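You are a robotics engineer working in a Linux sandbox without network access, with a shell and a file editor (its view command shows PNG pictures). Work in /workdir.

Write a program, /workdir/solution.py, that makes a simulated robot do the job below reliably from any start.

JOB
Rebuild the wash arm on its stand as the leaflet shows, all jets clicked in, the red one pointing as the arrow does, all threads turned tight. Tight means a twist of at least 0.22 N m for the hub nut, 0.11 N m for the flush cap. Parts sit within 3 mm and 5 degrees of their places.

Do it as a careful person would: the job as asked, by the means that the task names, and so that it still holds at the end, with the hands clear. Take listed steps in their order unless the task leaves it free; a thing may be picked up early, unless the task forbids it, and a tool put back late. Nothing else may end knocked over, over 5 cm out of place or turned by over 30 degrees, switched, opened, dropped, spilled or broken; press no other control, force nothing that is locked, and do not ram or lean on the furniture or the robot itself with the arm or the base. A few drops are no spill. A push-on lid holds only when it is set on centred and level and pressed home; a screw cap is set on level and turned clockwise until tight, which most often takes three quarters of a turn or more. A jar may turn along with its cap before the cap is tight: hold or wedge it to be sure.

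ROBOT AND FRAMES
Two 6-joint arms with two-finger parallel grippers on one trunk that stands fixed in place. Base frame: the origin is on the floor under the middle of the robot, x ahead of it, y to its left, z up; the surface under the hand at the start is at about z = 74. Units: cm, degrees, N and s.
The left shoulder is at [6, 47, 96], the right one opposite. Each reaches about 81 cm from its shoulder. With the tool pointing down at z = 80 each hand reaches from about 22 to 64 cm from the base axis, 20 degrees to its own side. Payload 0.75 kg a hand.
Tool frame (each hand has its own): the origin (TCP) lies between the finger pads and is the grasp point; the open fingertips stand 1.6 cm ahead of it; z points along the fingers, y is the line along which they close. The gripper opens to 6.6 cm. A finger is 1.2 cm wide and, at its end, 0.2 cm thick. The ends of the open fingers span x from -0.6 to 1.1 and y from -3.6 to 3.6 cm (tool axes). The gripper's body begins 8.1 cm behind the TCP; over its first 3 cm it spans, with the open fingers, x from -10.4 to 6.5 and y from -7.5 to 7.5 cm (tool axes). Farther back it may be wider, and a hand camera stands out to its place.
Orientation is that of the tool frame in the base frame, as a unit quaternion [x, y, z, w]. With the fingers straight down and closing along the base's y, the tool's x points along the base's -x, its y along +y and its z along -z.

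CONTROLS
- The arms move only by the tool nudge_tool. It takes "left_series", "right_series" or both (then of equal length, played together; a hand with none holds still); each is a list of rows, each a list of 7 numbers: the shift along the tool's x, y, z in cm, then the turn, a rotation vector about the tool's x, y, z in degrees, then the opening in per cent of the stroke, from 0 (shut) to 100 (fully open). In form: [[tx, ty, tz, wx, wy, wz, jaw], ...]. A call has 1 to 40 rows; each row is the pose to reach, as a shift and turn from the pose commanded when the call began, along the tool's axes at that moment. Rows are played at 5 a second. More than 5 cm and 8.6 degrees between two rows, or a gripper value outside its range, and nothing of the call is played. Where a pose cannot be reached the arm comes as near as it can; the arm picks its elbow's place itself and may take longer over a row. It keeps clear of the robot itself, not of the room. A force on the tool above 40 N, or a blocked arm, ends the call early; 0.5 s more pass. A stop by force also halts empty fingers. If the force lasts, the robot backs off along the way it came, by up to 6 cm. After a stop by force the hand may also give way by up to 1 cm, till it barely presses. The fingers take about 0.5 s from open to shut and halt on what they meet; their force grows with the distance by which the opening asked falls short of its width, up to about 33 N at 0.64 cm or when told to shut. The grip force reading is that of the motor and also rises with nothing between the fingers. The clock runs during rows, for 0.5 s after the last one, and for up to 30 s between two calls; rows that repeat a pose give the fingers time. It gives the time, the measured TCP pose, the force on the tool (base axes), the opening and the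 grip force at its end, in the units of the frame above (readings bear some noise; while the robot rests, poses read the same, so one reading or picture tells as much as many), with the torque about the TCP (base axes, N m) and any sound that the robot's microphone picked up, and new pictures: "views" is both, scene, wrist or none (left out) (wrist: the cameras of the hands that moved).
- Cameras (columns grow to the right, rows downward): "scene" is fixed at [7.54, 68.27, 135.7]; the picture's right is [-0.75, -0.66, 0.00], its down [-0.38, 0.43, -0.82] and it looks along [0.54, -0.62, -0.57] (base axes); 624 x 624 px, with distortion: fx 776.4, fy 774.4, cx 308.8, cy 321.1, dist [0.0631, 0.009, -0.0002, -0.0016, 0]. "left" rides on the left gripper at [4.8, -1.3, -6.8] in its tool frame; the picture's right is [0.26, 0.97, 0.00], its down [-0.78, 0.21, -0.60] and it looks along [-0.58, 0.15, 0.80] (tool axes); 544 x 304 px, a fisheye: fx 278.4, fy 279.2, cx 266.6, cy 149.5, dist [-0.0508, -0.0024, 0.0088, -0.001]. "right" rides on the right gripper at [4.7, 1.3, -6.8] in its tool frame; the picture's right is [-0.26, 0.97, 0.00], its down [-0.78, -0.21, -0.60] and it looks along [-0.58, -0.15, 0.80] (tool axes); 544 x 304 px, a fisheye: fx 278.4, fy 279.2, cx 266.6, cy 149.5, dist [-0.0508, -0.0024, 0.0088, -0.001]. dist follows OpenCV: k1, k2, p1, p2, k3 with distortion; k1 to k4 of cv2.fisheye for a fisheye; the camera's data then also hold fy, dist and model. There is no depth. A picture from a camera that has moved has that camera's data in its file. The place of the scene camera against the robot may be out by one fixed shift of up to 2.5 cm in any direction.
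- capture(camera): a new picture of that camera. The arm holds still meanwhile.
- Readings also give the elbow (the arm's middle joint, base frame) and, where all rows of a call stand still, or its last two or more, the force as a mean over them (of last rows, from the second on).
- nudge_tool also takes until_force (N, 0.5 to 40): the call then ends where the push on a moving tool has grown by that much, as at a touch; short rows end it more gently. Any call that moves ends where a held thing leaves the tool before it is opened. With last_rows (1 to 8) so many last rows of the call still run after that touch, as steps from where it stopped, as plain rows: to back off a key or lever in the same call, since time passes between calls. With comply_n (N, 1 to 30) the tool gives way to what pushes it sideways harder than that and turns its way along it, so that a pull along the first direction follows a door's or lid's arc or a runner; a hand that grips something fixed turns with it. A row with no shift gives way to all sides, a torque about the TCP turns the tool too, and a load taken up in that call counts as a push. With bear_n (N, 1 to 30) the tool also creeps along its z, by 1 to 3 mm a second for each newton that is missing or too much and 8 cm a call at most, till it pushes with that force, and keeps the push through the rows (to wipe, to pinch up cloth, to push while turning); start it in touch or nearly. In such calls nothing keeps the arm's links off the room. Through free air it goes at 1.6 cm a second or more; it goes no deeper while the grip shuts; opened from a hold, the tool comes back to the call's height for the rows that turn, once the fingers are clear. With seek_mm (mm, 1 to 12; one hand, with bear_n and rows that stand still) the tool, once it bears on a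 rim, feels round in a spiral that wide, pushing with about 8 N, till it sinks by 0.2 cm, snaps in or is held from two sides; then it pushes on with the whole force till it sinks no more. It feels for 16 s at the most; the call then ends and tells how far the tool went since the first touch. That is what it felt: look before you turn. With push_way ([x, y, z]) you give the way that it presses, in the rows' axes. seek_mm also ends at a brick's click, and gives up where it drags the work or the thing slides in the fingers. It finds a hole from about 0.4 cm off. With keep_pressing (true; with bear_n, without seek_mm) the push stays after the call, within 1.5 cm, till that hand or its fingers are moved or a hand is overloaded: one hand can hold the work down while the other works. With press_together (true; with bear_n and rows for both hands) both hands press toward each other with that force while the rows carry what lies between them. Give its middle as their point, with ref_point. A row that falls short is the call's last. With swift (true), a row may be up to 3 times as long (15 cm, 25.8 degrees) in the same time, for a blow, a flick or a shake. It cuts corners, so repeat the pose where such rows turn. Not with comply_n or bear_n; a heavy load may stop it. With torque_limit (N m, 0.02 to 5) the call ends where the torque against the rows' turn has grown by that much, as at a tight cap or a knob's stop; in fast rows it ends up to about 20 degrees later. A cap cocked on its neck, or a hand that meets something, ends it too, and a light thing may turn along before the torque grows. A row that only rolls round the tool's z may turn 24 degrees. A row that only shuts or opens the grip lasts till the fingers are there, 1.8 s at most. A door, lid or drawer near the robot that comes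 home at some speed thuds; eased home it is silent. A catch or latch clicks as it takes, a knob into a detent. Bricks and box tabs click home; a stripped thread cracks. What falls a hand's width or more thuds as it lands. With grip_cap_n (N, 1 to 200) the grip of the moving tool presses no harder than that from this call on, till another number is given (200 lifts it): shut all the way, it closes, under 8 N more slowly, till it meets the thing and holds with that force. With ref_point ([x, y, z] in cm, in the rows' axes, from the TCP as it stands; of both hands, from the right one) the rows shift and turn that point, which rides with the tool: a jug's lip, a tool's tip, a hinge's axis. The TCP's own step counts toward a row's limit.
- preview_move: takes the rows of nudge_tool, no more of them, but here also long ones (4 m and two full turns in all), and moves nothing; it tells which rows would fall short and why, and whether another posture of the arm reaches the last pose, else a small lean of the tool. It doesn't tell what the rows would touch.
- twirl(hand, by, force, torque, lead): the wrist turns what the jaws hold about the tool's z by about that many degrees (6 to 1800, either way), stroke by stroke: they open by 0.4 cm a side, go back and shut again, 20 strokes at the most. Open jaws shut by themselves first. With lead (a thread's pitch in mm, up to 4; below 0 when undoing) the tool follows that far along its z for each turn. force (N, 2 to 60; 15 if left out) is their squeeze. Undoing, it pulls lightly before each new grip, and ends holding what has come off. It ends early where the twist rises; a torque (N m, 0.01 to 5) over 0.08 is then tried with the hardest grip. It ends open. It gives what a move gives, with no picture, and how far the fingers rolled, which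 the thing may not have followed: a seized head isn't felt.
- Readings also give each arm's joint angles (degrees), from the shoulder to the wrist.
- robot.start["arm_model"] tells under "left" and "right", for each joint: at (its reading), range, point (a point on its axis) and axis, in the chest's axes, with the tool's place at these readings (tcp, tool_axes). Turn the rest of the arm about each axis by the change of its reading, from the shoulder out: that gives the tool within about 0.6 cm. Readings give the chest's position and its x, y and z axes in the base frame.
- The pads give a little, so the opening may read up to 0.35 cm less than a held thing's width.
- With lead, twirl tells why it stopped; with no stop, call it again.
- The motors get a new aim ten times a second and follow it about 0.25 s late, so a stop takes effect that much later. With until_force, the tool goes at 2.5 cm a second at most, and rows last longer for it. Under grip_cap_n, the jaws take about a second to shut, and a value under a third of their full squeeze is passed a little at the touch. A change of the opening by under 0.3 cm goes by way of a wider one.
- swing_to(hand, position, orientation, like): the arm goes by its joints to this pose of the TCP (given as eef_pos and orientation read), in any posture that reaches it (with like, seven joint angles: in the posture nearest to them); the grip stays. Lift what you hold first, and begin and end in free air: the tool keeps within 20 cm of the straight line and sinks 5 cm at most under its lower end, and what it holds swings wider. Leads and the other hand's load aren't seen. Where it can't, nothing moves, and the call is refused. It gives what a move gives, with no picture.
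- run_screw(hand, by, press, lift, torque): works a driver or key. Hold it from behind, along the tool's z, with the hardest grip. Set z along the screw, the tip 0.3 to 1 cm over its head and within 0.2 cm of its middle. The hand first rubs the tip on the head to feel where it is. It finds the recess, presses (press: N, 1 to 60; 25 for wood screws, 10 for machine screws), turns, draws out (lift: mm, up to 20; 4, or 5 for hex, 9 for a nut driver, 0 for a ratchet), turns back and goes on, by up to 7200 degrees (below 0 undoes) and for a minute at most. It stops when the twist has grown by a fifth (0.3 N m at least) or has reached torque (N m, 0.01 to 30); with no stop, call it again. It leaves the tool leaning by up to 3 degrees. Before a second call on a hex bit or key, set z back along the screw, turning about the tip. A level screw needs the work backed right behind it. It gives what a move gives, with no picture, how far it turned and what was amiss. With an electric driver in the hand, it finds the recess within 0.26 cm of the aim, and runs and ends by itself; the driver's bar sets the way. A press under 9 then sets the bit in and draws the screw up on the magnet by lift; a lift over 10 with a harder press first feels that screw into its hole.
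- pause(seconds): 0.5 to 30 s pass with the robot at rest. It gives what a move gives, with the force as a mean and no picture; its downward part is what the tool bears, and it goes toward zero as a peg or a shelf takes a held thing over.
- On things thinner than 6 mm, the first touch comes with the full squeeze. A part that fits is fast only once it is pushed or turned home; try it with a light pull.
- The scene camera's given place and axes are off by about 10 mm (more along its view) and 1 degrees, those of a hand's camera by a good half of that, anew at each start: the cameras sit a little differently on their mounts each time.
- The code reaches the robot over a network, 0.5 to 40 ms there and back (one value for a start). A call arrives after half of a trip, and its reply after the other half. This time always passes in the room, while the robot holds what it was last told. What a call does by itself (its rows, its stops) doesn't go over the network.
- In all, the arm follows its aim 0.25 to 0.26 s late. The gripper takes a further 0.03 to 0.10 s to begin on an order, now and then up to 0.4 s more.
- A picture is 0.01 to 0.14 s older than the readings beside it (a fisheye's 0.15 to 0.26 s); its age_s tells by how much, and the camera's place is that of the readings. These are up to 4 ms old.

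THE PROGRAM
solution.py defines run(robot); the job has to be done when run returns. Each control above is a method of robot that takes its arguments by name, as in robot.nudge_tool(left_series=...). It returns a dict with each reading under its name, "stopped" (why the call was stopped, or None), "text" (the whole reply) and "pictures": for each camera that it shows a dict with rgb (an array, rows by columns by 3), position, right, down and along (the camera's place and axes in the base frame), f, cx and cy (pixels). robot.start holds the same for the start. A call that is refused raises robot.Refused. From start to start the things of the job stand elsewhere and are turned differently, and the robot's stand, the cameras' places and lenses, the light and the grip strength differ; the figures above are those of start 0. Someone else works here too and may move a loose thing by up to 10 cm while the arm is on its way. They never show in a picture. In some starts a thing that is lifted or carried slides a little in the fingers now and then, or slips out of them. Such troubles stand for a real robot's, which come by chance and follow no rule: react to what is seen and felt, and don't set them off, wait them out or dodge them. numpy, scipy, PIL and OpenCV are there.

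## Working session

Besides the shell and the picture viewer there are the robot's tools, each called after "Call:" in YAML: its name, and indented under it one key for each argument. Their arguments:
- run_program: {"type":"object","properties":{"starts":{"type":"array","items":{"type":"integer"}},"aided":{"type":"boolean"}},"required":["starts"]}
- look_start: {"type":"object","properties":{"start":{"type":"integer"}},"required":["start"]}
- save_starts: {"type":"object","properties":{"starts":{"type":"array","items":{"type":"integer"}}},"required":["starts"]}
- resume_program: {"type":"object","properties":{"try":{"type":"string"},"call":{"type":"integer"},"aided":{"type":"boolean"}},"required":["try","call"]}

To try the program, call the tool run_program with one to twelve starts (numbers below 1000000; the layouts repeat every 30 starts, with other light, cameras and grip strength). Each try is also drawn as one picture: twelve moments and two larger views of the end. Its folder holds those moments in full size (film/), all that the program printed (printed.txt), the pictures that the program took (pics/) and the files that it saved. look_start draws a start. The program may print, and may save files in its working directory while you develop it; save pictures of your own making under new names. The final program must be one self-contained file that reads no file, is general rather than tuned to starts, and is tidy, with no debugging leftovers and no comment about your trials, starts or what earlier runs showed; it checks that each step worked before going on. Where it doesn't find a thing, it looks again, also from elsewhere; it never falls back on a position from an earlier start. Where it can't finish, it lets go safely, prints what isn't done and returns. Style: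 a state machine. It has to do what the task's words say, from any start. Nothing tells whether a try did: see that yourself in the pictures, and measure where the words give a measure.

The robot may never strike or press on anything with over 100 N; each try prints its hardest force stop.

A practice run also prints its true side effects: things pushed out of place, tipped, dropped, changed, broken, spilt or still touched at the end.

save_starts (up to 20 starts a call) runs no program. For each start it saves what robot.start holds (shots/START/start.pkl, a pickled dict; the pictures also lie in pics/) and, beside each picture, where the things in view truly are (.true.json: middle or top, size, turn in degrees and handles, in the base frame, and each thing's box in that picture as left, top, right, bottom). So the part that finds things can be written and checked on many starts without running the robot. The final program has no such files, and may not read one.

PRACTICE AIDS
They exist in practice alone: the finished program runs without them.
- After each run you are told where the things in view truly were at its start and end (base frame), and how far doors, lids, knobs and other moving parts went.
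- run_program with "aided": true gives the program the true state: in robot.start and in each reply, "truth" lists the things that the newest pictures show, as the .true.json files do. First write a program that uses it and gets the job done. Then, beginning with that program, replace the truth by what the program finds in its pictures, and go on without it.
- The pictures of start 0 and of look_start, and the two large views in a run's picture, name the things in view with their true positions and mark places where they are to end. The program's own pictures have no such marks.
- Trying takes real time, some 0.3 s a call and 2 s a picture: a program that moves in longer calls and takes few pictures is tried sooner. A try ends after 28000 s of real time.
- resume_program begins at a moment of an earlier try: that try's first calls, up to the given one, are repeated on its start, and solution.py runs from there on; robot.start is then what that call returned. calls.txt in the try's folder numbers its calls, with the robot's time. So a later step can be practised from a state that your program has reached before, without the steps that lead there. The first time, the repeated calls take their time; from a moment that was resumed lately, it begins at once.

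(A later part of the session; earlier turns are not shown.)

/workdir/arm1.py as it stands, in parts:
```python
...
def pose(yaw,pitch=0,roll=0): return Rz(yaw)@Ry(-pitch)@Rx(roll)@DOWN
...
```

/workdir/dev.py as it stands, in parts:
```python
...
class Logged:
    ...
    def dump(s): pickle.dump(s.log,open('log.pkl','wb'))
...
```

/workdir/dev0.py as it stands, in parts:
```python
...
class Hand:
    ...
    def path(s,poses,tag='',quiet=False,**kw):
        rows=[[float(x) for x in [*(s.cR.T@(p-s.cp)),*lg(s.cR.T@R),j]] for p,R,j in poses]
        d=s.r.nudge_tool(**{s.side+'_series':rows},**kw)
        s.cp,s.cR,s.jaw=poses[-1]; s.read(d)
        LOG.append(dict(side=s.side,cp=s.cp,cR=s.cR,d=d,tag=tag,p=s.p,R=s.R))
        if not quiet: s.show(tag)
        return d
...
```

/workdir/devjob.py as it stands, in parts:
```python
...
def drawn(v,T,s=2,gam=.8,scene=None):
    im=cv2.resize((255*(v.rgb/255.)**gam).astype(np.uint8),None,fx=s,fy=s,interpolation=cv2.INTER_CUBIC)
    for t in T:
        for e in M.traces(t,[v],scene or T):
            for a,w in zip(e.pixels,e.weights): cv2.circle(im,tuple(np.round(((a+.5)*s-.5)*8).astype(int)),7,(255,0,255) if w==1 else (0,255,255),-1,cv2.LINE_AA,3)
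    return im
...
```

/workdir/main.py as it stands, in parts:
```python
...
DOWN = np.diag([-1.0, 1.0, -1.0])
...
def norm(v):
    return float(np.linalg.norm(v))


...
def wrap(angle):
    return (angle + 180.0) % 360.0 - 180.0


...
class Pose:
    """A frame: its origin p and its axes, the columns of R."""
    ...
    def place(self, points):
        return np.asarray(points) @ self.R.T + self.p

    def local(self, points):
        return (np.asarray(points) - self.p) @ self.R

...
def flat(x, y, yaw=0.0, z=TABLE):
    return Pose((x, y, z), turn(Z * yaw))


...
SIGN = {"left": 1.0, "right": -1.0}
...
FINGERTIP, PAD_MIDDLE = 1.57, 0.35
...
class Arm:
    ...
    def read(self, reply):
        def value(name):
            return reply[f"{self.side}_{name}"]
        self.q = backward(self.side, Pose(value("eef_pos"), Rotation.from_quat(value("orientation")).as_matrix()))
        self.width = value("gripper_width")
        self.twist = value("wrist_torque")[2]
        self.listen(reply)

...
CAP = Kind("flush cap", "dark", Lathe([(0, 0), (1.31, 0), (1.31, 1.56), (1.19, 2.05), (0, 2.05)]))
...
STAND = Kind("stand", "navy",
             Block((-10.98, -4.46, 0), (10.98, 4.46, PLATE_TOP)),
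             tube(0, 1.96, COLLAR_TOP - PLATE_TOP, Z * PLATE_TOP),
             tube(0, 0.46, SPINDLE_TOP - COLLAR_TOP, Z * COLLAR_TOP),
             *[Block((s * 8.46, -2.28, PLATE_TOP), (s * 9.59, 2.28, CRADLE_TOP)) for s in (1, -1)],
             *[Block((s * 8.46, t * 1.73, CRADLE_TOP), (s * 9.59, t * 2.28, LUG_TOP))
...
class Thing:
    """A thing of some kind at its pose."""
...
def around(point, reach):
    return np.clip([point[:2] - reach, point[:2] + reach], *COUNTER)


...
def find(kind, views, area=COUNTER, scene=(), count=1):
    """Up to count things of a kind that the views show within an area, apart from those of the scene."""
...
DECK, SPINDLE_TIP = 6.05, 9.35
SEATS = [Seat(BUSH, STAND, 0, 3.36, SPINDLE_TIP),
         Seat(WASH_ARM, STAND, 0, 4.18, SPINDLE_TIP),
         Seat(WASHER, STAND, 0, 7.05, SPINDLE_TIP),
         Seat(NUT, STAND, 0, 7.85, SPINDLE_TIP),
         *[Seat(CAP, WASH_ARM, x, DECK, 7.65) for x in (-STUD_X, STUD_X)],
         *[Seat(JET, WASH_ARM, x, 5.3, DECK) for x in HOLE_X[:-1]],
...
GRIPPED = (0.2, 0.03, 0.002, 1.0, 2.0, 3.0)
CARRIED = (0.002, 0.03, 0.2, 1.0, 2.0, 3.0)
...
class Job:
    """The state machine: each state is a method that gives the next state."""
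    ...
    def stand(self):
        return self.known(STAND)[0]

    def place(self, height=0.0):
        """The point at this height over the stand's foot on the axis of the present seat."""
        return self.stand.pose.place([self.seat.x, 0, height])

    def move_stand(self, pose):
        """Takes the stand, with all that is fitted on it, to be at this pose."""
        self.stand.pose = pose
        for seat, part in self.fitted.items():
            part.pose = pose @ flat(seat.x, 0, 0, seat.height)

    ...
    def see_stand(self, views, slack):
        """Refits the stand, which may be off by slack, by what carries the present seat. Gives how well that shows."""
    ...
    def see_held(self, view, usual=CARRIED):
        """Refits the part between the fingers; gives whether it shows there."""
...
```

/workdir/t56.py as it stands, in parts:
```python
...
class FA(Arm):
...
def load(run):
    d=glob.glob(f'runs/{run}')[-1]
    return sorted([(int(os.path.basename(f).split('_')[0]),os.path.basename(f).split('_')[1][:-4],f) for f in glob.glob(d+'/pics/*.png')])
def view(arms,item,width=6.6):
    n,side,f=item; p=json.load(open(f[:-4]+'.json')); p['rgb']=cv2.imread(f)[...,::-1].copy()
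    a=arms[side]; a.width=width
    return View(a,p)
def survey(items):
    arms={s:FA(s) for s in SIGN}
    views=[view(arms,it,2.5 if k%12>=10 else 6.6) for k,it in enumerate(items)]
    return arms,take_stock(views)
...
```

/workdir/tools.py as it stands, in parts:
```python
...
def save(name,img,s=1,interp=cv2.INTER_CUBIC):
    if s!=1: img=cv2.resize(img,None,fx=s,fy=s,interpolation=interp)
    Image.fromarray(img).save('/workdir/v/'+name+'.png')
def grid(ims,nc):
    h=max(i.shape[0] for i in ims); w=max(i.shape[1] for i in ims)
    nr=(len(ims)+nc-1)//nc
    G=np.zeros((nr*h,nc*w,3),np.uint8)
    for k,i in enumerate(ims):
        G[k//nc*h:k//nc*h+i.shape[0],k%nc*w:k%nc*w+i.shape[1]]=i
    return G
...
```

View /workdir/v/a.png

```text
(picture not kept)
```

```bash
cd /workdir && cat src/e_fit.py
```

```text
# ---------------------------------------------------------------- fitting shapes to pictures

# How far a thing may be from where it is thought to be: shifts along, and turns about, three axes.
LOOSE = (1.0, 1.0, 1.0, 20.0, 20.0, 20.0)
LEVEL = (1.0, 1.0, 0.01, 0.05, 0.05, 20.0)
VIEW_SLACK = np.array([0.02, 0.02, 0.02, 0.05, 0.05, 0.05])

Edges = namedtuple("Edges", "view thing points pixels normals weights")


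class Thing:
    """A thing of some kind at its pose."""

    def __init__(self, kind, pose, spread=LOOSE):
        self.kind, self.pose = kind, pose
        self.missed = []    # the tool's axes in grasps that failed
        self.expect(spread)

    def expect(self, spread, axes=np.eye(3), pivot=None, eye=None):
        """Takes the present pose as the expected one for the fits to come.

        Blur makes a small part seem larger or smaller, so from a single eye it may seem nearer or farther than it is.
        """
        self.expected, self.pivot = self.pose, self.kind.middle if pivot is None else pivot
        seeming = 0.04 * (self.middle - eye) if eye is not None and self.kind in PARTS else 0 * Z
        self.steps = np.vstack([np.kron(np.eye(2), axes.T) * np.array(spread)[:, None], np.r_[seeming, 0 * Z]])
        self.sureness = np.linalg.inv(self.steps.T @ self.steps)

    @property
    def middle(self):
        return self.pose.place(self.kind.middle)

    @property
    def axis(self):
        return self.pose.R[:, 2]

    @property
    def cloud(self):
        return self.pose.place(self.kind.cloud)

    def departure(self):
        return np.r_[self.pose.place(self.pivot) - self.expected.place(self.pivot),
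                     turn_of(self.pose.R @ self.expected.R.T)]

    def move(self, step):
        self.pose = self.pose.turned(turn(step[3:]), self.pose.place(self.pivot)) + step[:3]

    def hides(self, points, eye):
        return self.kind.hides(self.pose.local(points), self.pose.local(eye))

    def outline(self, eye):
        points, tangents, outward, weights = self.kind.outline(self.pose.local(eye))
        return self.pose.place(points), tangents @ self.pose.R.T, outward @ self.pose.R.T, weights

    def bearing(self, things):
        """This thing and those that it bears, as one."""
        borne = [Thing(thing.kind, self.pose.inverse() @ thing.pose) for thing in things]
        return Thing(Kind(self.kind.name, None, *self.kind.shapes, *borne), self.pose)

    def shows_in(self, view):
        return view.sees(self.pose.place(self.kind.cloud[::1 + int(len(self.kind.cloud) / 18 / self.kind.high[0])])).any()

    def trace(self, view, scene=()):
        """The outline that the view should show, where no finger or other thing hides it."""
        points, tangents, outward, weights = self.kind.outline(self.pose.local(view.eye.p))
        world = self.pose.place([points, points + 0.01 * tangents, points + 0.01 * outward])
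        pixels, ahead, outside = view.pixels(world)
        normals = (ahead - pixels)[:, ::-1] * [1, -1]
        normals /= np.linalg.norm(normals, axis=1)[:, None] + 1e-12
        normals *= np.where((normals * (outside - pixels)).sum(1) < 0, -1, 1)[:, None]
        shown = within(view.free, pixels)
        for other in scene:
            if other is not self and shown.any():
                shown[shown] = ~other.hides(world[0][shown], view.eye.p)
        return Edges(view, self, points[shown], pixels[shown], normals[shown], weights[shown])


def search(image, pixels, normals, reach, sign=0):
    """The offset along each normal of a clear edge nearby, and how clear it is, from 0 to 1.

    In a picture any change of colour counts; in a mask only a fall (sign -1) or a rise (1).
    """
    offsets = np.arange(-reach - 1, reach + 1.01, 0.5)
    profile = sample(image, pixels[:, None] + offsets[:, None] * normals[:, None], cv2.INTER_CUBIC)
    change, offsets = profile[:, 2:] - profile[:, :-2], offsets[1:-1]
    if sign:
        strength = clear = np.maximum(sign * change, 0)
    else:
        strength = np.linalg.norm(change, axis=2)
        clear = strength / np.sqrt(abs(profile[:, 1:-1].mean(2)) + 10) / 6
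    left, middle, right = strength[:, :-2], strength[:, 1:-1], strength[:, 2:]
    clear = clear[:, 1:-1] ** 2 / (clear[:, 1:-1] ** 2 + 0.05) * (middle >= np.maximum(left, right))
    best = np.arange(len(pixels)), (clear * np.exp(-0.5 * (offsets[1:-1] / reach) ** 2)).argmax(1)
    peak = (left[best] - right[best]) / np.minimum(left[best] - 2 * middle[best] + right[best], -1e-6)
    return offsets[best[1] + 1] + 0.25 * np.clip(peak, -1, 1), clear[best]


def measure(edges, reach, by_colour=False):
    """Moves a traced outline on to the edges of the picture, or to those of the thing's colour."""
    if by_colour:
        image, sign, weights = edges.view.mask(edges.thing.kind.colour), -1, 1.0 * (edges.weights == 1)
    else:
        image, sign, weights = edges.view.rgb, 0, edges.weights
    offsets, clear = search(image, edges.pixels, edges.normals, reach, sign)
    return edges._replace(pixels=edges.pixels + offsets[:, None] * edges.normals, weights=weights * clear)


def misfit(edges, eye):
    """How many pixels each point is off its edge, the points, and how the misfit grows as they move."""
    world = edges.thing.pose.place(edges.points)
    moved = edges.view.lens.pixels(eye.local(world + 0.001 * np.vstack([0 * X, X, Y, Z])[:, None]))
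    off = ((moved - edges.pixels) * edges.normals).sum(2)
    return off[0], world, (off[1:] - off[0]).T / 0.001


def rigid(slope, lever):
    """From slopes per point to slopes per shift and turn of the whole."""
    return np.c_[slope, np.radians(np.cross(lever, slope))]


def robust(weights, off, noise):
    return weights / (noise ** 2 + off ** 2 / 2)


def settle(thing, found, noise):
    """Moves a thing so that it fits the edges found."""
    for _ in range(3):
        H, g = thing.sureness.copy(), thing.sureness @ thing.departure()
        for edges in found:
            off, world, slope = misfit(edges, edges.view.eye)
            J = rigid(slope, world - thing.pose.place(thing.pivot))
            weighted = J.T * robust(edges.weights, off, noise)
            H, g = H + weighted @ J, g + weighted @ off
        thing.move(-np.linalg.solve(H, g))


def traces(thing, views, scene=()):
    found = [thing.trace(view, scene) for view in views if thing.shows_in(view)]
    return [edges for edges in found if len(edges.points) > 3]


def fit(thing, views, reaches=(4, 2.5, 1.5), scene=(), by_colour=False):
    """Refines a thing's pose, seeking its edges ever nearer to where they should be."""
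    for reach in reaches:
        settle(thing, [measure(edges, reach, by_colour) for edges in traces(thing, views, scene)], 0.2 + reach / 4)
    return thing


def support(thing, views, scene=()):
    """The share of a thing's outline that the pictures bear out; with little in view it is low."""
    borne, total = 0.0, 8.0
    for edges in traces(thing, views, scene):
        offsets, clear = search(edges.view.rgb, edges.pixels, edges.normals, 2.0)
        borne += edges.weights @ (clear * np.exp(-0.5 * (offsets / 0.8) ** 2))
        total += edges.weights.sum()
    return borne / total


def refit(thing, views, scene):
    """Fits a thing from its expected pose and from poses round that; keeps the best fit and gives its support."""
    fits, steps = [], [step for step in thing.steps if norm(step[:3]) + norm(step[3:]) * thing.kind.high[0] / 40 > 0.113]
    for step in [np.zeros(6)] + [way * step for step in steps for way in (1.5, -1.5)]:
        thing.pose = thing.expected
        thing.move(step)
        score = support(fit(thing, views, (6, 3.5, 2, 1.5), scene), views, scene)
        fits.append((score - 0.005 * thing.departure() @ thing.sureness @ thing.departure(), score, thing.pose))
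    _, score, thing.pose = max(fits, key=lambda result: result[0])
    seeming = thing.steps[-1]
    thing.move(-seeming * (seeming @ thing.sureness @ thing.departure()))
    return score


def adjust(found, noise):
    """Solves for the arms' errors together with the poses of the things that the edges belong to."""
    views = list(dict.fromkeys(edges.view for edges in found))
    arms = list(dict.fromkeys(view.arm for view in views))
    things = list(dict.fromkeys(edges.thing for edges in found))
    sizes = [len(ERROR_SPREAD)] * len(arms) + [6] * (len(views) + len(things))
    at = dict(zip(arms + views + things, np.split(np.arange(sum(sizes)), np.cumsum(sizes))))
    slopes, slack = {view: view.slopes() for view in views}, {view: np.zeros(6) for view in views}
    for _ in range(4):
        priors = ([(arm.sureness, arm.errors - arm.expected) for arm in arms]
                  + [(np.diag(VIEW_SLACK ** -2.0), slack[view]) for view in views]
                  + [(thing.sureness, thing.departure()) for thing in things])
        H, g = block_diag(*[S for S, _ in priors]), np.concatenate([S @ off for S, off in priors])
        eyes = {view: view.camera(view.arm.errors) for view in views}
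        for edges in found:
            view, thing = edges.view, edges.thing
            eye = Pose(eyes[view].p + slack[view][:3], turn(slack[view][3:]) @ eyes[view].R)
            off, world, slope = misfit(edges, eye)
            by_view = -rigid(slope, world - eye.p)
            J = np.c_[by_view @ slopes[view], by_view, rigid(slope, world - thing.pose.place(thing.pivot))]
            weighted, k = J.T * robust(edges.weights, off, noise), np.r_[at[view.arm], at[view], at[thing]]
            H[np.ix_(k, k)] += weighted @ J
            g[k] += weighted @ off
        step = -np.linalg.solve(H, g)
        for arm in arms:
            arm.errors = arm.errors + step[at[arm]]
        for view in views:
            slack[view] += step[at[view]]
        for thing in things:
            thing.move(step[at[thing]])


def calibrate(things, views, reaches, by_colour=False):
    """Refines the arms' errors and the things' poses together."""
    for reach in reaches:
        adjust([measure(edges, reach, by_colour) for thing in things for edges in traces(thing, views, things)],
               0.4 + reach / 4)
        for view in views:
            view.refresh()


# ---------------------------------------------------------------- first calibration

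def finger_edges(view, mount):
    """Points on the clear edges of the fingers' ends, with their normals in the picture."""
    points, normals = [], []
    for sign in (1, -1):
        corners = finger_corners(view.width, sign, np.linspace(0.25, 2.6, 10))
        tip = finger_corners(view.width, sign, 0.0)
        lines = [corners[:, 3]]
        if sign * mount.p[1] < view.width / 2 - 0.9:
            lines += [corners[:, 0], np.linspace(tip[0], tip[2], 7)[1:-1]]
        inside = view.lens.pixels(mount.local(corners[4].mean(0)))
        for line in lines:
            pixels = view.lens.pixels(mount.local(line))
            across = np.gradient(pixels, axis=0)[:, ::-1] * [1, -1]
            points.append(line)
            normals.append(across / np.linalg.norm(across, axis=1)[:, None] * np.sign(((pixels - inside) * across).sum()))
    return np.vstack(points), np.vstack(normals)


def calibrate_mount(arm, views):
    """Finds the camera's place on the hand from the outline of the fingers."""
    mount, lens = camera_mount(arm.side), views[0].lens
    wide = [view for view in views if view.width > STROKE - 0.3]
    mean = cv2.GaussianBlur(np.mean([np.minimum(view.rgb.mean(2), 110) for view in wide], 0), (0, 0), 3.5)
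    points, normals = finger_edges(wide[0], mount)
    shifts = (np.array(list(np.ndindex(25, 25, 25))) - 12) * 0.15
    pixels = lens.pixels(mount.local(points - shifts[:, None]))
    rise = sample(mean, pixels + 3 * normals) - sample(mean, pixels - 3 * normals)
    arm.errors[EYE_SHIFT] = shifts[np.minimum(rise, 35).sum(1).argmax()]
    own = slice(EYE_SHIFT.start, EYE_TURN.stop)
    for reach in (8, 5, 3, 2, 2):
        mount, H = camera_mount(arm.side, arm.errors), np.diag(ERROR_SPREAD[own] ** -2.0)
        g = H @ arm.errors[own]
        for view in views:
            points, normals = finger_edges(view, mount)
            pixels = lens.pixels(mount.local(points))
            offsets, clear = search(view.rgb.mean(2) / 100, pixels, normals, reach, 1)
            slope = ((lens.pixels(mount.local(points + 0.001 * np.eye(3)[:, None])) - pixels) * normals).sum(2).T / 0.001
            J = -rigid(slope, points - mount.p)
            weighted = J.T * robust(clear, offsets, 0.2 + reach / 4) / (len(wide) if view in wide else 2)
            H, g = H + weighted @ J, g - weighted @ offsets
        arm.errors[own] -= np.linalg.solve(H, g)
    arm.expected[own], arm.sureness[own, own] = arm.errors[own], H
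    for view in views:
        view.refresh()


def spots(view):
    """The colour and the pixel of each whole patch that has the size of a small part on the counter."""
    found = []
    for colour, least, most in (("blue", 1.2, 4.5), ("red", 0.4, 4.5), ("yellow", 4.5, 13.0), ("dark", 4.0, 9.0)):
        mask = (view.mask(colour) > 0.5) & view.free
        for contour in cv2.findContours(mask.astype(np.uint8), cv2.RETR_EXTERNAL, cv2.CHAIN_APPROX_NONE)[0]:
            m = cv2.moments(cv2.convexHull(contour))
            if m["m00"] < 25 or not view.free[contour[:, 0, 1] + [[-1], [1], [0], [0]],
                                              contour[:, 0, 0] + [[0], [0], [-1], [1]]].all():
                continue
            pixel = np.array([m["m10"], m["m01"]]) / m["m00"]
            down = -view.rays(pixel)[2]
            area = m["m00"] * ((view.eye.p[2] - TABLE - 1.3) / max(down, 0.1) / view.lens.f[0]) ** 2
            if least < area < most and down > 0.5:
                found.append((colour, pixel))
    return found


def calibrate_roughly(views):
    """Finds the errors of the arms that bring each part's patches in all pictures to one place."""
    arms, count = list(dict.fromkeys(view.arm for view in views)), len(ERROR_SPREAD)
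    seen = [(view, colour, pixel) for view in views for colour, pixel in spots(view)]
    pairs = np.array([(i, j) for i, a in enumerate(seen) for j, b in enumerate(seen[:i])
                      if a[1] == b[1] and a[0] is not b[0]]).reshape(-1, 2)
    sureness = block_diag(*[arm.sureness for arm in arms])

    def mismatch():
        """How far apart each two patches lie on the counter, and how that changes with the errors."""
        places, slopes = np.zeros((len(seen), 2)), np.zeros((len(seen), 2, len(sureness)))
        moves = {view: view.slopes() for view in views}
        for k, (view, _, pixel) in enumerate(seen):
            ray = view.rays(pixel)
            way = ray * (TABLE + 1.3 - view.eye.p[2]) / ray[2]
            first = count * arms.index(view.arm)
            places[k] = (view.eye.p + way)[:2]
            slopes[k, :, first:first + count] = rigid(np.c_[np.eye(2), -ray[:2] / ray[2]], way) @ moves[view]
        return places[pairs[:, 0]] - places[pairs[:, 1]], slopes[pairs[:, 0]] - slopes[pairs[:, 1]]

    def agreement(gaps, width):
        return np.exp(-0.5 * (gaps ** 2).sum(-1) / width ** 2)

    def descend(step, widths):
        off = np.concatenate([arm.errors - arm.expected for arm in arms])
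        for width in widths:
            weights = np.repeat(agreement(gaps + slopes @ step, width), 2) / 2 / max(width, 0.4) ** 2
            J = slopes.reshape(-1, len(step))
            step = -np.linalg.solve(sureness + (J.T * weights) @ J, sureness @ off + (J.T * weights) @ gaps.ravel())
        return agreement(gaps + slopes @ step, 0.6).sum() - 0.1 * (off + step) @ sureness @ (off + step), step

    def apply(step):
        for k, arm in enumerate(arms):
            arm.errors = arm.errors + step[k * count:(k + 1) * count]
        for view in views:
            view.refresh()

    gaps, slopes = mismatch()
    draws = np.random.default_rng(0).multivariate_normal(np.zeros(len(sureness)), np.linalg.inv(sureness), 60)
    apply(max((descend(draw, np.geomspace(2.5, 0.5, 12)) for draw in draws), key=lambda result: result[0])[1])
    gaps, slopes = mismatch()
    apply(descend(np.zeros(len(sureness)), np.geomspace(0.8, 0.4, 6))[1])
```

```bash
cd /workdir; sed -n '1,/^def plan_press/p' src/g_plan.py
```

```text
# ---------------------------------------------------------------- planning

# A part's place in the stand's frame: the height of its underside there, and where it first meets its guide.
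Seat = namedtuple("Seat", "kind carrier x height entry")
DECK, SPINDLE_TIP = 6.05, 9.35
SEATS = [Seat(BUSH, STAND, 0, 3.36, SPINDLE_TIP),
         Seat(WASH_ARM, STAND, 0, 4.18, SPINDLE_TIP),
         Seat(WASHER, STAND, 0, 7.05, SPINDLE_TIP),
         Seat(NUT, STAND, 0, 7.85, SPINDLE_TIP),
         *[Seat(CAP, WASH_ARM, x, DECK, 7.65) for x in (-STUD_X, STUD_X)],
         *[Seat(JET, WASH_ARM, x, 5.3, DECK) for x in HOLE_X[:-1]],
         Seat(DRIVE_JET, WASH_ARM, HOLE_X[-1], 5.3, DECK)]

# How a thing is gripped: heights on its axis, best first; how far the fingertips pass that point; its radius
# there; how far the hand may lean from its axis while fitting it; and the tilt from which it rights itself.
Grip = namedtuple("Grip", "heights beyond radius lean rights")
GRIPS = {JET: Grip((1.45, 1.25, 1.7), 0.3, 0.77, 15, 0), DRIVE_JET: Grip((1.45, 1.2, 1.7, 0.9), 0.3, 0.77, 15, 0),
         CAP: Grip((1.1, 1.5), 0.5, 1.31, 0, 22), NUT: Grip((1.0, 1.4), 0.5, 1.62, 0, 30),
         WASHER: Grip((0.4, 0.5, 0.6), 0.2, 1.52, 20, 30), BUSH: Grip((1.8, 2.2, 2.45), 0.5, 0.78, 5, 35),
         WASH_ARM: Grip((1.6, 2.2, 2.65), 0.6, 2.17, 35, 0), STAND: Grip((2.3, 2.6), 0.6, 1.96, 0, 0)}
LEANS = np.r_[0:41:5, 42.5, 45:81:5, 90, 105, 120, 130, 135, 137.5]
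JETS = {JET: 2.85, DRIVE_JET: 2.42}     # the height of each one's crown
UPRIGHT_REACH, ROLL_RANGE, LEAST_GAP = 57.5, 150.0, 0.15
NEAREST_SEAT = 21.5             # nearer than this x the hand meets the trunk
RISKY = 1000.0                  # the cost of a pose that serves only where there is no other
LEAFLET, WALL = 66.0, -58.0     # the hand is best kept short of this x and of this y

# A thread's pitch, and the twist to which it is tightened: the job's figure, plus friction and a margin.
Thread = namedtuple("Thread", "pitch twist")
THREADS = {NUT: Thread(0.15, 0.42), CAP: Thread(0.15, 0.28)}

# The gripper's body and the camera's housing, as boxes in the tool's frame.
HAND_BOXES = np.array([[(-10.4, -7.5, -20.0), (6.5, 7.5, -8.1)], [(2.5, -3.8, -9.0), (6.4, 3.8, -5.5)],
                       [(2.5, -3.8, -9.0), (7.8, 3.8, -7.2)]])
HAND_CORNERS = np.array([(box[i, 0], box[j, 1], box[k, 2]) for box in HAND_BOXES for i, j, k in np.ndindex(2, 2, 2)])

# lean is the angle between the fingers and the thing's axis; held is the thing's pose in the tool's frame.
Grasp = namedtuple("Grasp", "arm tool held opening lean cost")


def lean_of(tool):
    return angle_between(tool.R[:, 2], -Z)


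def over_counter(tool, opening):
    """How far the hand stays over the counter; the fingertips may all but touch it."""
    tips = np.vstack([finger_corners(opening, sign, FINGER[:, 0]).reshape(-1, 3) for sign in (1, -1)])
    return min(tool.place(tips)[:, 2].min() - TABLE + 0.33, tool.place(HAND_CORNERS)[:, 2].min() - TABLE - 0.3)


def clearance(tool, narrow, wide, points):
    """How far the hand stays from the points and the counter while its jaws are between two openings."""
    gap = over_counter(tool, wide)
    points = tool.local(points[abs(points[:, :2] - tool.p[:2]).max(1) < 20])
    if len(points):
        x, y, behind = points[:, 0], abs(points[:, 1]), FINGERTIP - points[:, 2]
        x0, x1, y0, y1 = (np.interp(behind, FINGER[:, 0], FINGER[:, k]) for k in range(1, 5))
        fingers = np.max([x0 - x, x - x1, narrow / 2 + y0 - y, y - wide / 2 - y1, -behind], 0)
        body = min(np.maximum(low - points, points - high).max(1).min() for low, high in HAND_BOXES)
        gap = min(gap, (fingers - 0.04 * np.maximum(behind, 0)).min(), body - 0.4)
    return gap


def clearance_from_above(tool, narrow, wide, points):
    gap = clearance(tool, narrow, wide, points)
    if gap < LEAST_GAP:
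        return gap
    return min(gap, *[clearance(tool + way_out(tool) * rise, narrow, wide, points) for rise in (1, 2.5, 5)])


def strain(arm, tool, rise):
    """What speaks against working at this pose and up to rise above it; infinite where the arm can't."""
    leeway = min(arm.leeway(tool), arm.leeway(tool + Z * rise) + 1.5)
    corners, palm = tool.place(HAND_CORNERS), tool.place([-2, 0, -8])
    from_trunk = min(corners[:, 0].min() - 10, tool.place(-HAND * Z)[0] - 17,
                     math.hypot(max(0.0, palm[0] - 9), max(0.0, palm[2] - 81)) - 15.5)
    if leeway < 1.5 or from_trunk < 0:
        return math.inf if leeway < -2 or from_trunk < -0.5 else RISKY - 50 * (min(leeway - 1.5, 0) + min(from_trunk, 0))
    stretch = norm(tool.place(-HAND * Z) + Z * rise - shoulder(arm.side))
    toward_leaflet = (corners[:, 0] - LEAFLET - 0.5 * (corners[:, 2] - TABLE)).max()
    return (0.7 * max(0.0, 10 - leeway) + 6 * max(0.0, 4 - leeway) + 2 * max(0.0, 4 - from_trunk)
            + 10 * max(0.0, 2 - from_trunk) + 8 * max(0.0, stretch - 58.8)
            + 3 * max(0.0, toward_leaflet) + 4 * max(0.0, WALL - corners[:, 1].min()))


def overload(arm, tool):
    """By how many N m the wash arm at this pose is more than the shoulder lifts with ease."""
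    return max(0.0, weight_torques(arm.side, backward(arm.side, tool))[0] + 0.03 * arm.distance(tool.p) - 10.9)


def crowding(gap):
    if gap < LEAST_GAP:
        return math.inf if gap < -0.2 else RISKY + 300 * (LEAST_GAP - gap)
    return 25 * max(0.0, 0.4 - gap) + 2 * max(0.0, 1.5 - gap)


def cloud_of(things):
    return np.vstack([thing.cloud for thing in things] + [np.zeros((0, 3))])


def grasps(arm, thing, others, leans, spins=range(0, 360, 10), most=RISKY):
    """The ways in which an arm can grip a thing with the given leans, best first."""
    grip, ideas = GRIPS[thing.kind], []
    for lean in leans:
        for spin in spins:
            R = thing.pose.R @ turn(Z * spin) @ turn(Y * lean) @ DOWN
            if -R[2, 2] > 0.6 and abs(R[2, 1]) < 0.55:
                for rank, height in enumerate(grip.heights):
                    tool = Pose(thing.pose.place(Z * height) - R @ [PAD_MIDDLE, 0, FINGERTIP - grip.beyond], R)
                    cost = 0.25 * lean_of(tool) + 25 * abs(R[2, 1]) + 4 * rank + strain(arm, tool, 3.5)
                    if cost == math.inf and (arm.leeway(tool) > 0 or arm.leeway(tool) < -4):
                        break
                    if cost < most:
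                        cost += sum(12 for missed in thing.missed if norm(turn_of(R @ missed.T)) < 25)
                        ideas.append((cost + (12 * overload(arm, tool) if thing.kind is WASH_ARM else 0), tool, lean))
    points, ready = cloud_of(others if ideas else []), []
    beyond = np.hypot(*thing.kind.cloud[:, :2].T) - grip.radius
    own = thing.cloud[(beyond > 0.15) | (beyond < -1.3)]
    for cost, tool, lean in sorted(ideas, key=lambda idea: idea[0]):
        while ready and ready[0].cost <= cost:
            yield ready.pop(0)
        for play in (0.85, 0.45):
            opening = 2 * (grip.radius + play)
            extra = crowding(clearance_from_above(tool, 2 * grip.radius, opening + 0.2, np.r_[points, own]))
            if extra < most:
                grasp = Grasp(arm, tool, tool.inverse() @ thing.pose, opening, lean, cost + extra + 10 * (0.85 - play))
                ready = sorted(ready + [grasp], key=lambda g: g.cost)
            if extra < RISKY:
                break
    yield from ready


def set_down(arm, kind, held, poses, others, rise, extra=lambda tool: 0.0, most=RISKY):
    """The best tool pose that puts a held thing at one of these poses, with its cost.

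    A rising hand strays toward the shoulder or away from it, so no finger should be on that side of a jet.
    """
    tools = [pose @ held.inverse() for pose in poses]
    stray = turn(Z * arm.bearing(poses[0].p))[:, 0] * (kind in JETS)
    ideas = sorted([(strain(arm, tool, rise) + extra(tool) + 3 * (tool.R[:, 1] @ stray) ** 2, k)
                    for k, tool in enumerate(tools)])
    best, points, width = (most, None), cloud_of(others), 2 * GRIPS[kind].radius
    for cost, k in ideas:
        if cost >= best[0]:
            break
        short = np.clip(0.2 - over_counter(tools[k], width + 1.0), 0, 0.5)
        cost += 40 * short + crowding(clearance_from_above(tools[k] + Z * short, width, width + 1.0, points))
        best = min(best, (cost, tools[k]), key=lambda option: option[0])
    return best


def seat_poses(seat, stand):
    """The poses that the leaflet allows a part on its seat."""
    spins = {DRIVE_JET: [0], WASH_ARM: [0, 180]}.get(seat.kind, range(0, 360, 10))
    return [stand @ flat(seat.x, 0, spin, seat.height) for spin in spins]


def swept(arm, start, goal):
    """Tool poses on the shortest turn between two poses; None where the arm can't follow them."""
    rotation = turn_of(goal.R @ start.R.T)
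    steps = 1 + int(max(norm(rotation) / 20, norm(goal.p - start.p) / 8))
    path = [arm.reachable(Pose(start.p + (goal.p - start.p) * t, turn(rotation * t) @ start.R))
            for t in np.arange(steps + 1) / steps]
    jumps = np.diff([backward(arm.side, tool) for tool in path], axis=0)
    return path if min(map(arm.leeway, path)) > 0 and abs(jumps).max() < 70 else None


def fitting(arm, seat, stand, held, others, start, most=RISKY):
    """The best tool pose in which a held part sits on its seat, with its cost."""
    rise = seat.entry - seat.height + 3.5

    def extra(tool):
        if seat.kind is WASH_ARM:
            return math.inf if swept(arm, start + Z * 10, tool + Z * 10) is None else 25 * overload(arm, tool)
        roll = backward(arm.side, tool)[5]
        return 0.1 * abs(roll + ROLL_RANGE) if seat.kind in THREADS else 0.02 * abs(roll - backward(arm.side, start)[5])
    return set_down(arm, seat.kind, held, seat_poses(seat, stand), others, rise, extra, most)


def plan_fit(arms, thing, seat, stand, others):
    """A grasp that takes a part straight to its seat, or None."""
    most, best = GRIPS[thing.kind].lean, (RISKY, None)
    place = stand.place([seat.x, 0, 0])
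    for arm in arms:
        for size in LEANS[LEANS <= most]:
            if arm.distance(place) < 60 + 20 * math.sin(math.radians(size)) and size < best[0]:
                for grasp in itertools.islice(grasps(arm, thing, others, {size, -size}), 24):
                    if size + grasp.cost >= best[0]:
                        break
                    cost = size + grasp.cost + fitting(arm, seat, stand, grasp.held, others, grasp.tool)[0]
                    best = min(best, (cost, grasp), key=lambda option: option[0])
    return best[1]


def plan_press(arms, point, others):
```

```bash
cd /workdir && cat > t57.py <<'EOF'
from t56 import *
import main as M, devjob
from tools import grid,save
np.set_printoptions(precision=2,suppress=True,linewidth=200)
L=[i for i in load('040*234') if i[0]>0]
if not os.path.exists('s234.pkl'):
    arms,things=survey(L[:24])
    pickle.dump(({s:(a.errors,a.expected,a.sureness,a.greys) for s,a in arms.items()},[(t.kind.name,t.pose.p,t.pose.R) for t in things]),open('s234.pkl','wb'))
A,T=pickle.load(open('s234.pkl','rb'))
arms={s:FA(s) for s in SIGN}
for s,a in arms.items(): a.errors,a.expected,a.sureness,a.greys=A[s]
def V(n,w=6.6): return view(arms,[i for i in L if i[0]==n][0],w)
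def job():
    j=Job.__new__(Job); j.arms=list(arms.values()); j.arm=arms['right']; j.doubted=set()
    st=find(STAND,[V(744),V(747),V(750)],around(np.array([38,6,74.]),15))[0]
    if abs(wrap(st.pose.yaw+152))>90: st.pose=st.pose@flat(0,0,180,0)
    j.things=[st]; j.fitted={}
    for seat in SEATS[:5]:
        t=Thing(seat.kind,Pose()); j.things.append(t); j.fitted[seat]=t
    j.move_stand(st.pose); j.seat=SEATS[5]
    return j
if __name__=='__main__':
    j=job(); print(j.stand.pose.p,j.stand.pose.yaw,j.place(DECK)); true=j.stand.pose
    cap=Thing(CAP,Pose()); j.things.append(cap); j.part=cap
    j.held=Pose((PAD_MIDDLE,0,FINGERTIP-.5+1.1),DOWN.T); ims=[]
    for n,sl in ((617,.6),(624,.15),(627,.15),(632,.15),(636,.15),(643,.15),(649,.15),(652,.15),(659,.15)):
        v=V(n,2.55); ok=j.see_held(v,GRIPPED if n==617 else CARRIED)
        sc=j.see_stand([v],sl)
        print(n,ok,'held',j.held.p,'score %.2f'%sc,'seat in true frame',true.local(j.place(DECK)),'cap',true.local(cap.pose.p))
        ims.append(devjob.drawn(v,[j.stand,*j.fitted.values(),cap],scene=j.things)[:300,280:800])
    save('a',grid(ims[:6],2))
EOF
export OMP_NUM_THREADS=1 OPENBLAS_NUM_THREADS=1; python3 t57.py
```

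```text
[38.14  7.18 74.01] -155.56079735561377 [25.1   1.25 80.07]
617 True held [0.38 0.03 2.17] score 0.44 seat in true frame [14.06 -0.76  6.04] cap [13.7  -0.39 11.6 ]
624 True held [0.38 0.01 2.16] score 0.48 seat in true frame [14.01 -0.76  6.04] cap [14.14 -0.77  7.95]
627 True held [ 0.38 -0.01  2.15] score 0.45 seat in true frame [13.91 -0.76  6.05] cap [14.06 -0.8   7.92]
632 True held [ 0.37 -0.01  2.15] score 0.45 seat in true frame [13.77 -0.73  6.06] cap [13.91 -0.76  8.02]
636 True held [0.38 0.01 2.17] score 0.44 seat in true frame [13.63 -0.74  6.05] cap [13.78 -0.72  7.95]
643 True held [0.38 0.   2.17] score 0.43 seat in true frame [13.49 -0.72  6.06] cap [13.61 -0.75  8.01]
649 True held [0.38 0.02 2.17] score 0.44 seat in true frame [13.26 -0.73  6.  ] cap [13.36 -0.71  8.01]
652 True held [0.38 0.02 2.17] score 0.43 seat in true frame [13.18 -0.71  5.97] cap [13.28 -0.74  7.95]
659 True held [0.32 0.   2.14] score 0.41 seat in true frame [13.27 -0.73  6.07] cap [13.32 -0.59  8.02]
```

View /workdir/v/a.png

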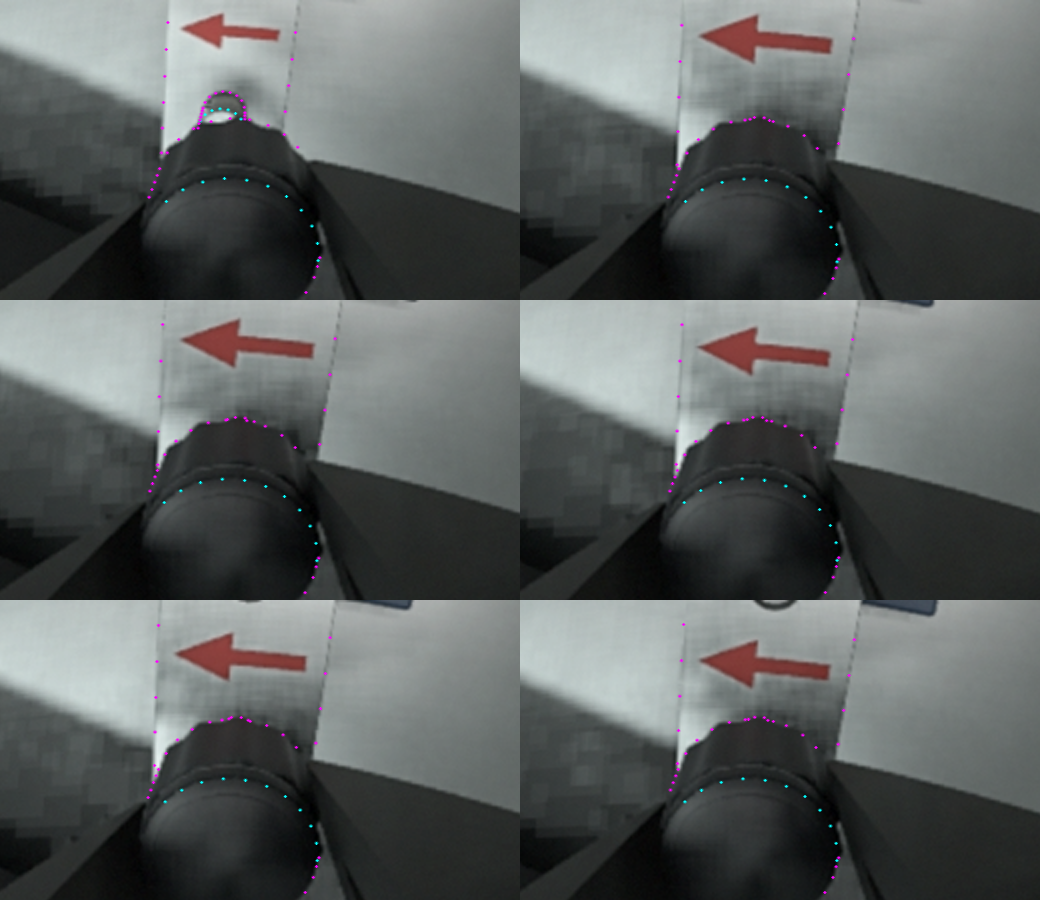

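```bash
cd /workdir; cat > t58.py <<'EOF'
import glob,re,numpy as np
np.set_printoptions(precision=1,suppress=True,linewidth=200)
def vec(s): return np.array(re.findall(r'-?\d+\.?\d*',s),float)
for f in sorted(glob.glob('runs/03[5-9]_*/out.txt')):
    L=open(f).read().splitlines()
    for i,l in enumerate(L):
        if l.startswith('    shift'):
            sh=vec(l[9:]); g=[]; side='';calls=[]; yaw=None
            for m in L[i+1:i+60]:
                if m.startswith('    grip'): g.append(vec(m.split('[')[1].split(']')[0]))
                if m.startswith('[') and 'drag' not in m: side=m.split()[-2]; break
            if len(g)==2:
                d=g[1]-g[0]; u=sh/np.linalg.norm(sh); e=d-sh
                print(f[5:17],side,'from',g[0][:2],'plan',sh[:2],'did',d,'along %.1f across %.1f'%(e@u,np.cross(u,e)[2]))
EOF
python3 t58.py
```

```text
035_start150 l from [50.8  1.4] plan [-22.  -5.] did [-21.7  -5.1   0.3] along -0.3 across 0.1
035_start152 r from [45.  -1.2] plan [-9.  0.] did [-9.1  0.   0.1] along 0.1 across -0.0
035_start153 r from [40.3 -4.9] plan [-6.  4.] did [-7.1  5.2  0.1] along 1.5 across -0.4
035_start154 l from [38.8  1.3] plan [-2.  9.] did [-1.6  8.5 -0. ] along -0.6 across -0.3
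035_start155 r from [36.3 -7.8] plan [1. 7.] did [1.9 6.4 2.9] along -0.5 across -1.0
035_start158 r from [37.  -8.2] plan [-7.  4.] did [-6.6  4.1 -0. ] along -0.3 across -0.3
035_start159 r from [43.4 -9.2] plan [-7.  8.] did [-7.4  8.4  0.2] along 0.5 across 0.1
035_start162 r from [41.   0.1] plan [ -6. -10.] did [ -6.1 -10.4   0. ] along 0.4 across 0.1
035_start163 l from [55.8  5.7] plan [-16.  -5.] did [-15.6  -5.    0.2] along -0.4 across 0.1
035_start163 l from [40.2  0.9] plan [-2.  3.] did [-2.3  3.4  0. ] along 0.6 across 0.0
035_start164 l from [47.7  4.7] plan [-19.  -9.] did [-19.   -9.1   0.5] along 0.0 across 0.1
035_start165 l from [55.4  4.4] plan [-24.  -7.] did [-23.2  -7.1   1.1] along -0.7 across 0.3
035_start166 r from [58.6 -7.5] plan [-29.   4.] did [-28.7   3.8   0. ] along -0.3 across 0.2
036_start167 r from [49.5 -3.2] plan [-19.   0.] did [-18.8   0.    0. ] along -0.2 across -0.0
036_start168 r from [44.  -4.7] plan [-9. -5.] did [-9.3 -5.1  0.2] along 0.4 across -0.1
036_start169 r from [ 58.4 -10.8] plan [-21.   3.] did [-20.5   2.7   0.2] along -0.6 across 0.2
036_start170 l from [39.5  0.1] plan [-4.  9.] did [-4.   9.2  0. ] along 0.2 across -0.1
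036_start171 l from [40.   0.7] plan [-2. -4.] did [-7.8 -6.5  0.3] along 4.8 across -4.1
036_start172 r from [55.4 -9.5] plan [-18.  10.] did [-17.8  10.3   0.6] along 0.0 across -0.3
036_start173 l from [38.   0.7] plan [-1.  9.] did [-0.9  8.5 -0. ] along -0.5 across -0.1
036_start174 r from [50.7 -3. ] plan [-13.  11.] did [-13.5  11.1   0.6] along 0.4 across 0.3
036_start175 r from [52.4 -6.1] plan [-23.   2.] did [-22.8   2.1   0.1] along -0.2 across -0.1
036_start176 l from [40.4  2.8] plan [-5. -4.] did [-6.1 -4.5  0.3] along 1.2 across -0.3
036_start177 r from [38.6 -4.4] plan [-3. -4.] did [-3.1 -4.3  0. ] along 0.3 across 0.1
036_start179 r from [52.9 -9.3] plan [-19.   8.] did [-18.5   8.    1. ] along -0.5 across -0.2
038_start181 l from [53.6  6.6] plan [-16. -12.] did [-17.5 -12.6   0.5] along 1.5 across -0.4
038_start181 r from [35.9 -6. ] plan [1. 3.] did [-1.   3.8  0.3] along 0.1 across 2.1
038_start186 l from [41.3  2. ] plan [-6. -1.] did [-6.5 -1.6  0.3] along 0.6 across 0.6
038_start186 r from [35.   0.4] plan [-4. -3.] did [-4.8 -3.3  0.2] along 0.8 across -0.2
038_start187 r from [46.5 -7.4] plan [-14.   5.] did [-14.1   5.3   0.4] along 0.2 across -0.2
038_start190 r from [39.  -6.8] plan [ -1. -12.] did [ -0.9 -11.3   0.1] along -0.7 across 0.0
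038_start190 r from [ 38.3 -18. ] plan [-4.8  3.6] did [-5.   4.2  0.2] along 0.5 across -0.3
038_start191 r from [ 50.3 -11.2] plan [-11.   4.] did [-10.7   4.1   0.1] along -0.3 across -0.2
038_start191 l from [40.3 -7. ] plan [-3. 20.] did [-3.1 19.3  0. ] along -0.7 across 0.2
038_start196 r from [58.4 -7.8] plan [-29.   4.] did [-28.4   4.    0.2] along -0.6 across -0.1
038_start198 r from [43.6 -4.5] plan [-3. -1.] did [-3.2 -1.  -0.1] along 0.2 across -0.1
038_start198 r from [41.5 -5. ] plan [ -2. -11.] did [ -1.9 -11.1   0.3] along 0.0 across 0.1
038_start198 r from [ 39.7 -16.2] plan [-7.4  3.1] did [-10.1   5.4   0.9] along 3.4 across -1.1
038_start200 l from [39.2 -0.1] plan [-2. 12.] did [-2.1 12.1  0.1] along 0.1 across 0.1
038_start202 r from [55.7 -9.2] plan [-18.  10.] did [-17.    9.8   0.3] along -1.0 across -0.3
038_start203 l from [37.   9.4] plan [1. 3.] did [1.5 3.2 0.1] along 0.3 across -0.4
038_start207 r from [38.6 -4.7] plan [-1.  4.] did [-5.3  6.   0.8] along 3.0 across 3.7
038_start207 r from [32.8  1.5] plan [ 4. -3.] did [ 3.9 -2.5  0.2] along -0.4 across 0.3
038_start207 r from [37.1 -1.1] plan [  1. -14.] did [  0.9 -13.3   0.3] along -0.7 across -0.1
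038_start209 r from [52.9 -9.3] plan [-19.   8.] did [-18.4   8.1   0.6] along -0.5 across -0.3
039_start210 r from [50.9 -5.8] plan [-22.   2.] did [-21.8   2.1   0.2] along -0.2 across -0.1
039_start212 r from [50.2 -4.8] plan [-16.   2.] did [-15.7   2.    0.3] along -0.3 across -0.1
039_start213 r from [40.4 -4.9] plan [-6.  4.] did [-5.7  3.9  0.2] along -0.3 across -0.1
039_start214 l from [38.8  1.3] plan [-1. 11.] did [-1.  11.3  0. ] along 0.3 across -0.0
039_start215 r from [36.8 -7.8] plan [1. 7.] did [-0.5  8.2  1.3] along 1.0 across 1.6
039_start215 r from [36.5  0.1] plan [ -4.6 -11.1] did [ -4.4 -10.7   0.2] along -0.4 across 0.0
039_start218 r from [37.  -8.2] plan [-7.  4.] did [-7.3  4.   0. ] along 0.2 across 0.1
039_start219 r from [43.6 -9.1] plan [-7.  8.] did [-7.5  8.7  0. ] along 0.9 across -0.1
039_start220 r from [39.  -6.7] plan [ -1. -10.] did [-1.1 -9.7  0.1] along -0.3 across -0.1
039_start223 l from [55.8  5.8] plan [-16.  -5.] did [-15.8  -5.1   0.2] along -0.2 across 0.2
039_start225 l from [55.2  4.5] plan [-23.  -8.] did [-22.6  -8.3   0.8] along -0.3 across 0.4
039_start228 r from [43.6 -4.3] plan [-3. -1.] did [-3. -1. -0.] along -0.1 across -0.0
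039_start228 r from [41.3 -5.5] plan [ -1. -10.] did [ -0.9 -10.    0.2] along 0.0 across 0.1
039_start229 r from [ 58.6 -10.7] plan [-21.   2.] did [-20.7   1.8   0.2] along -0.3 across 0.2
```

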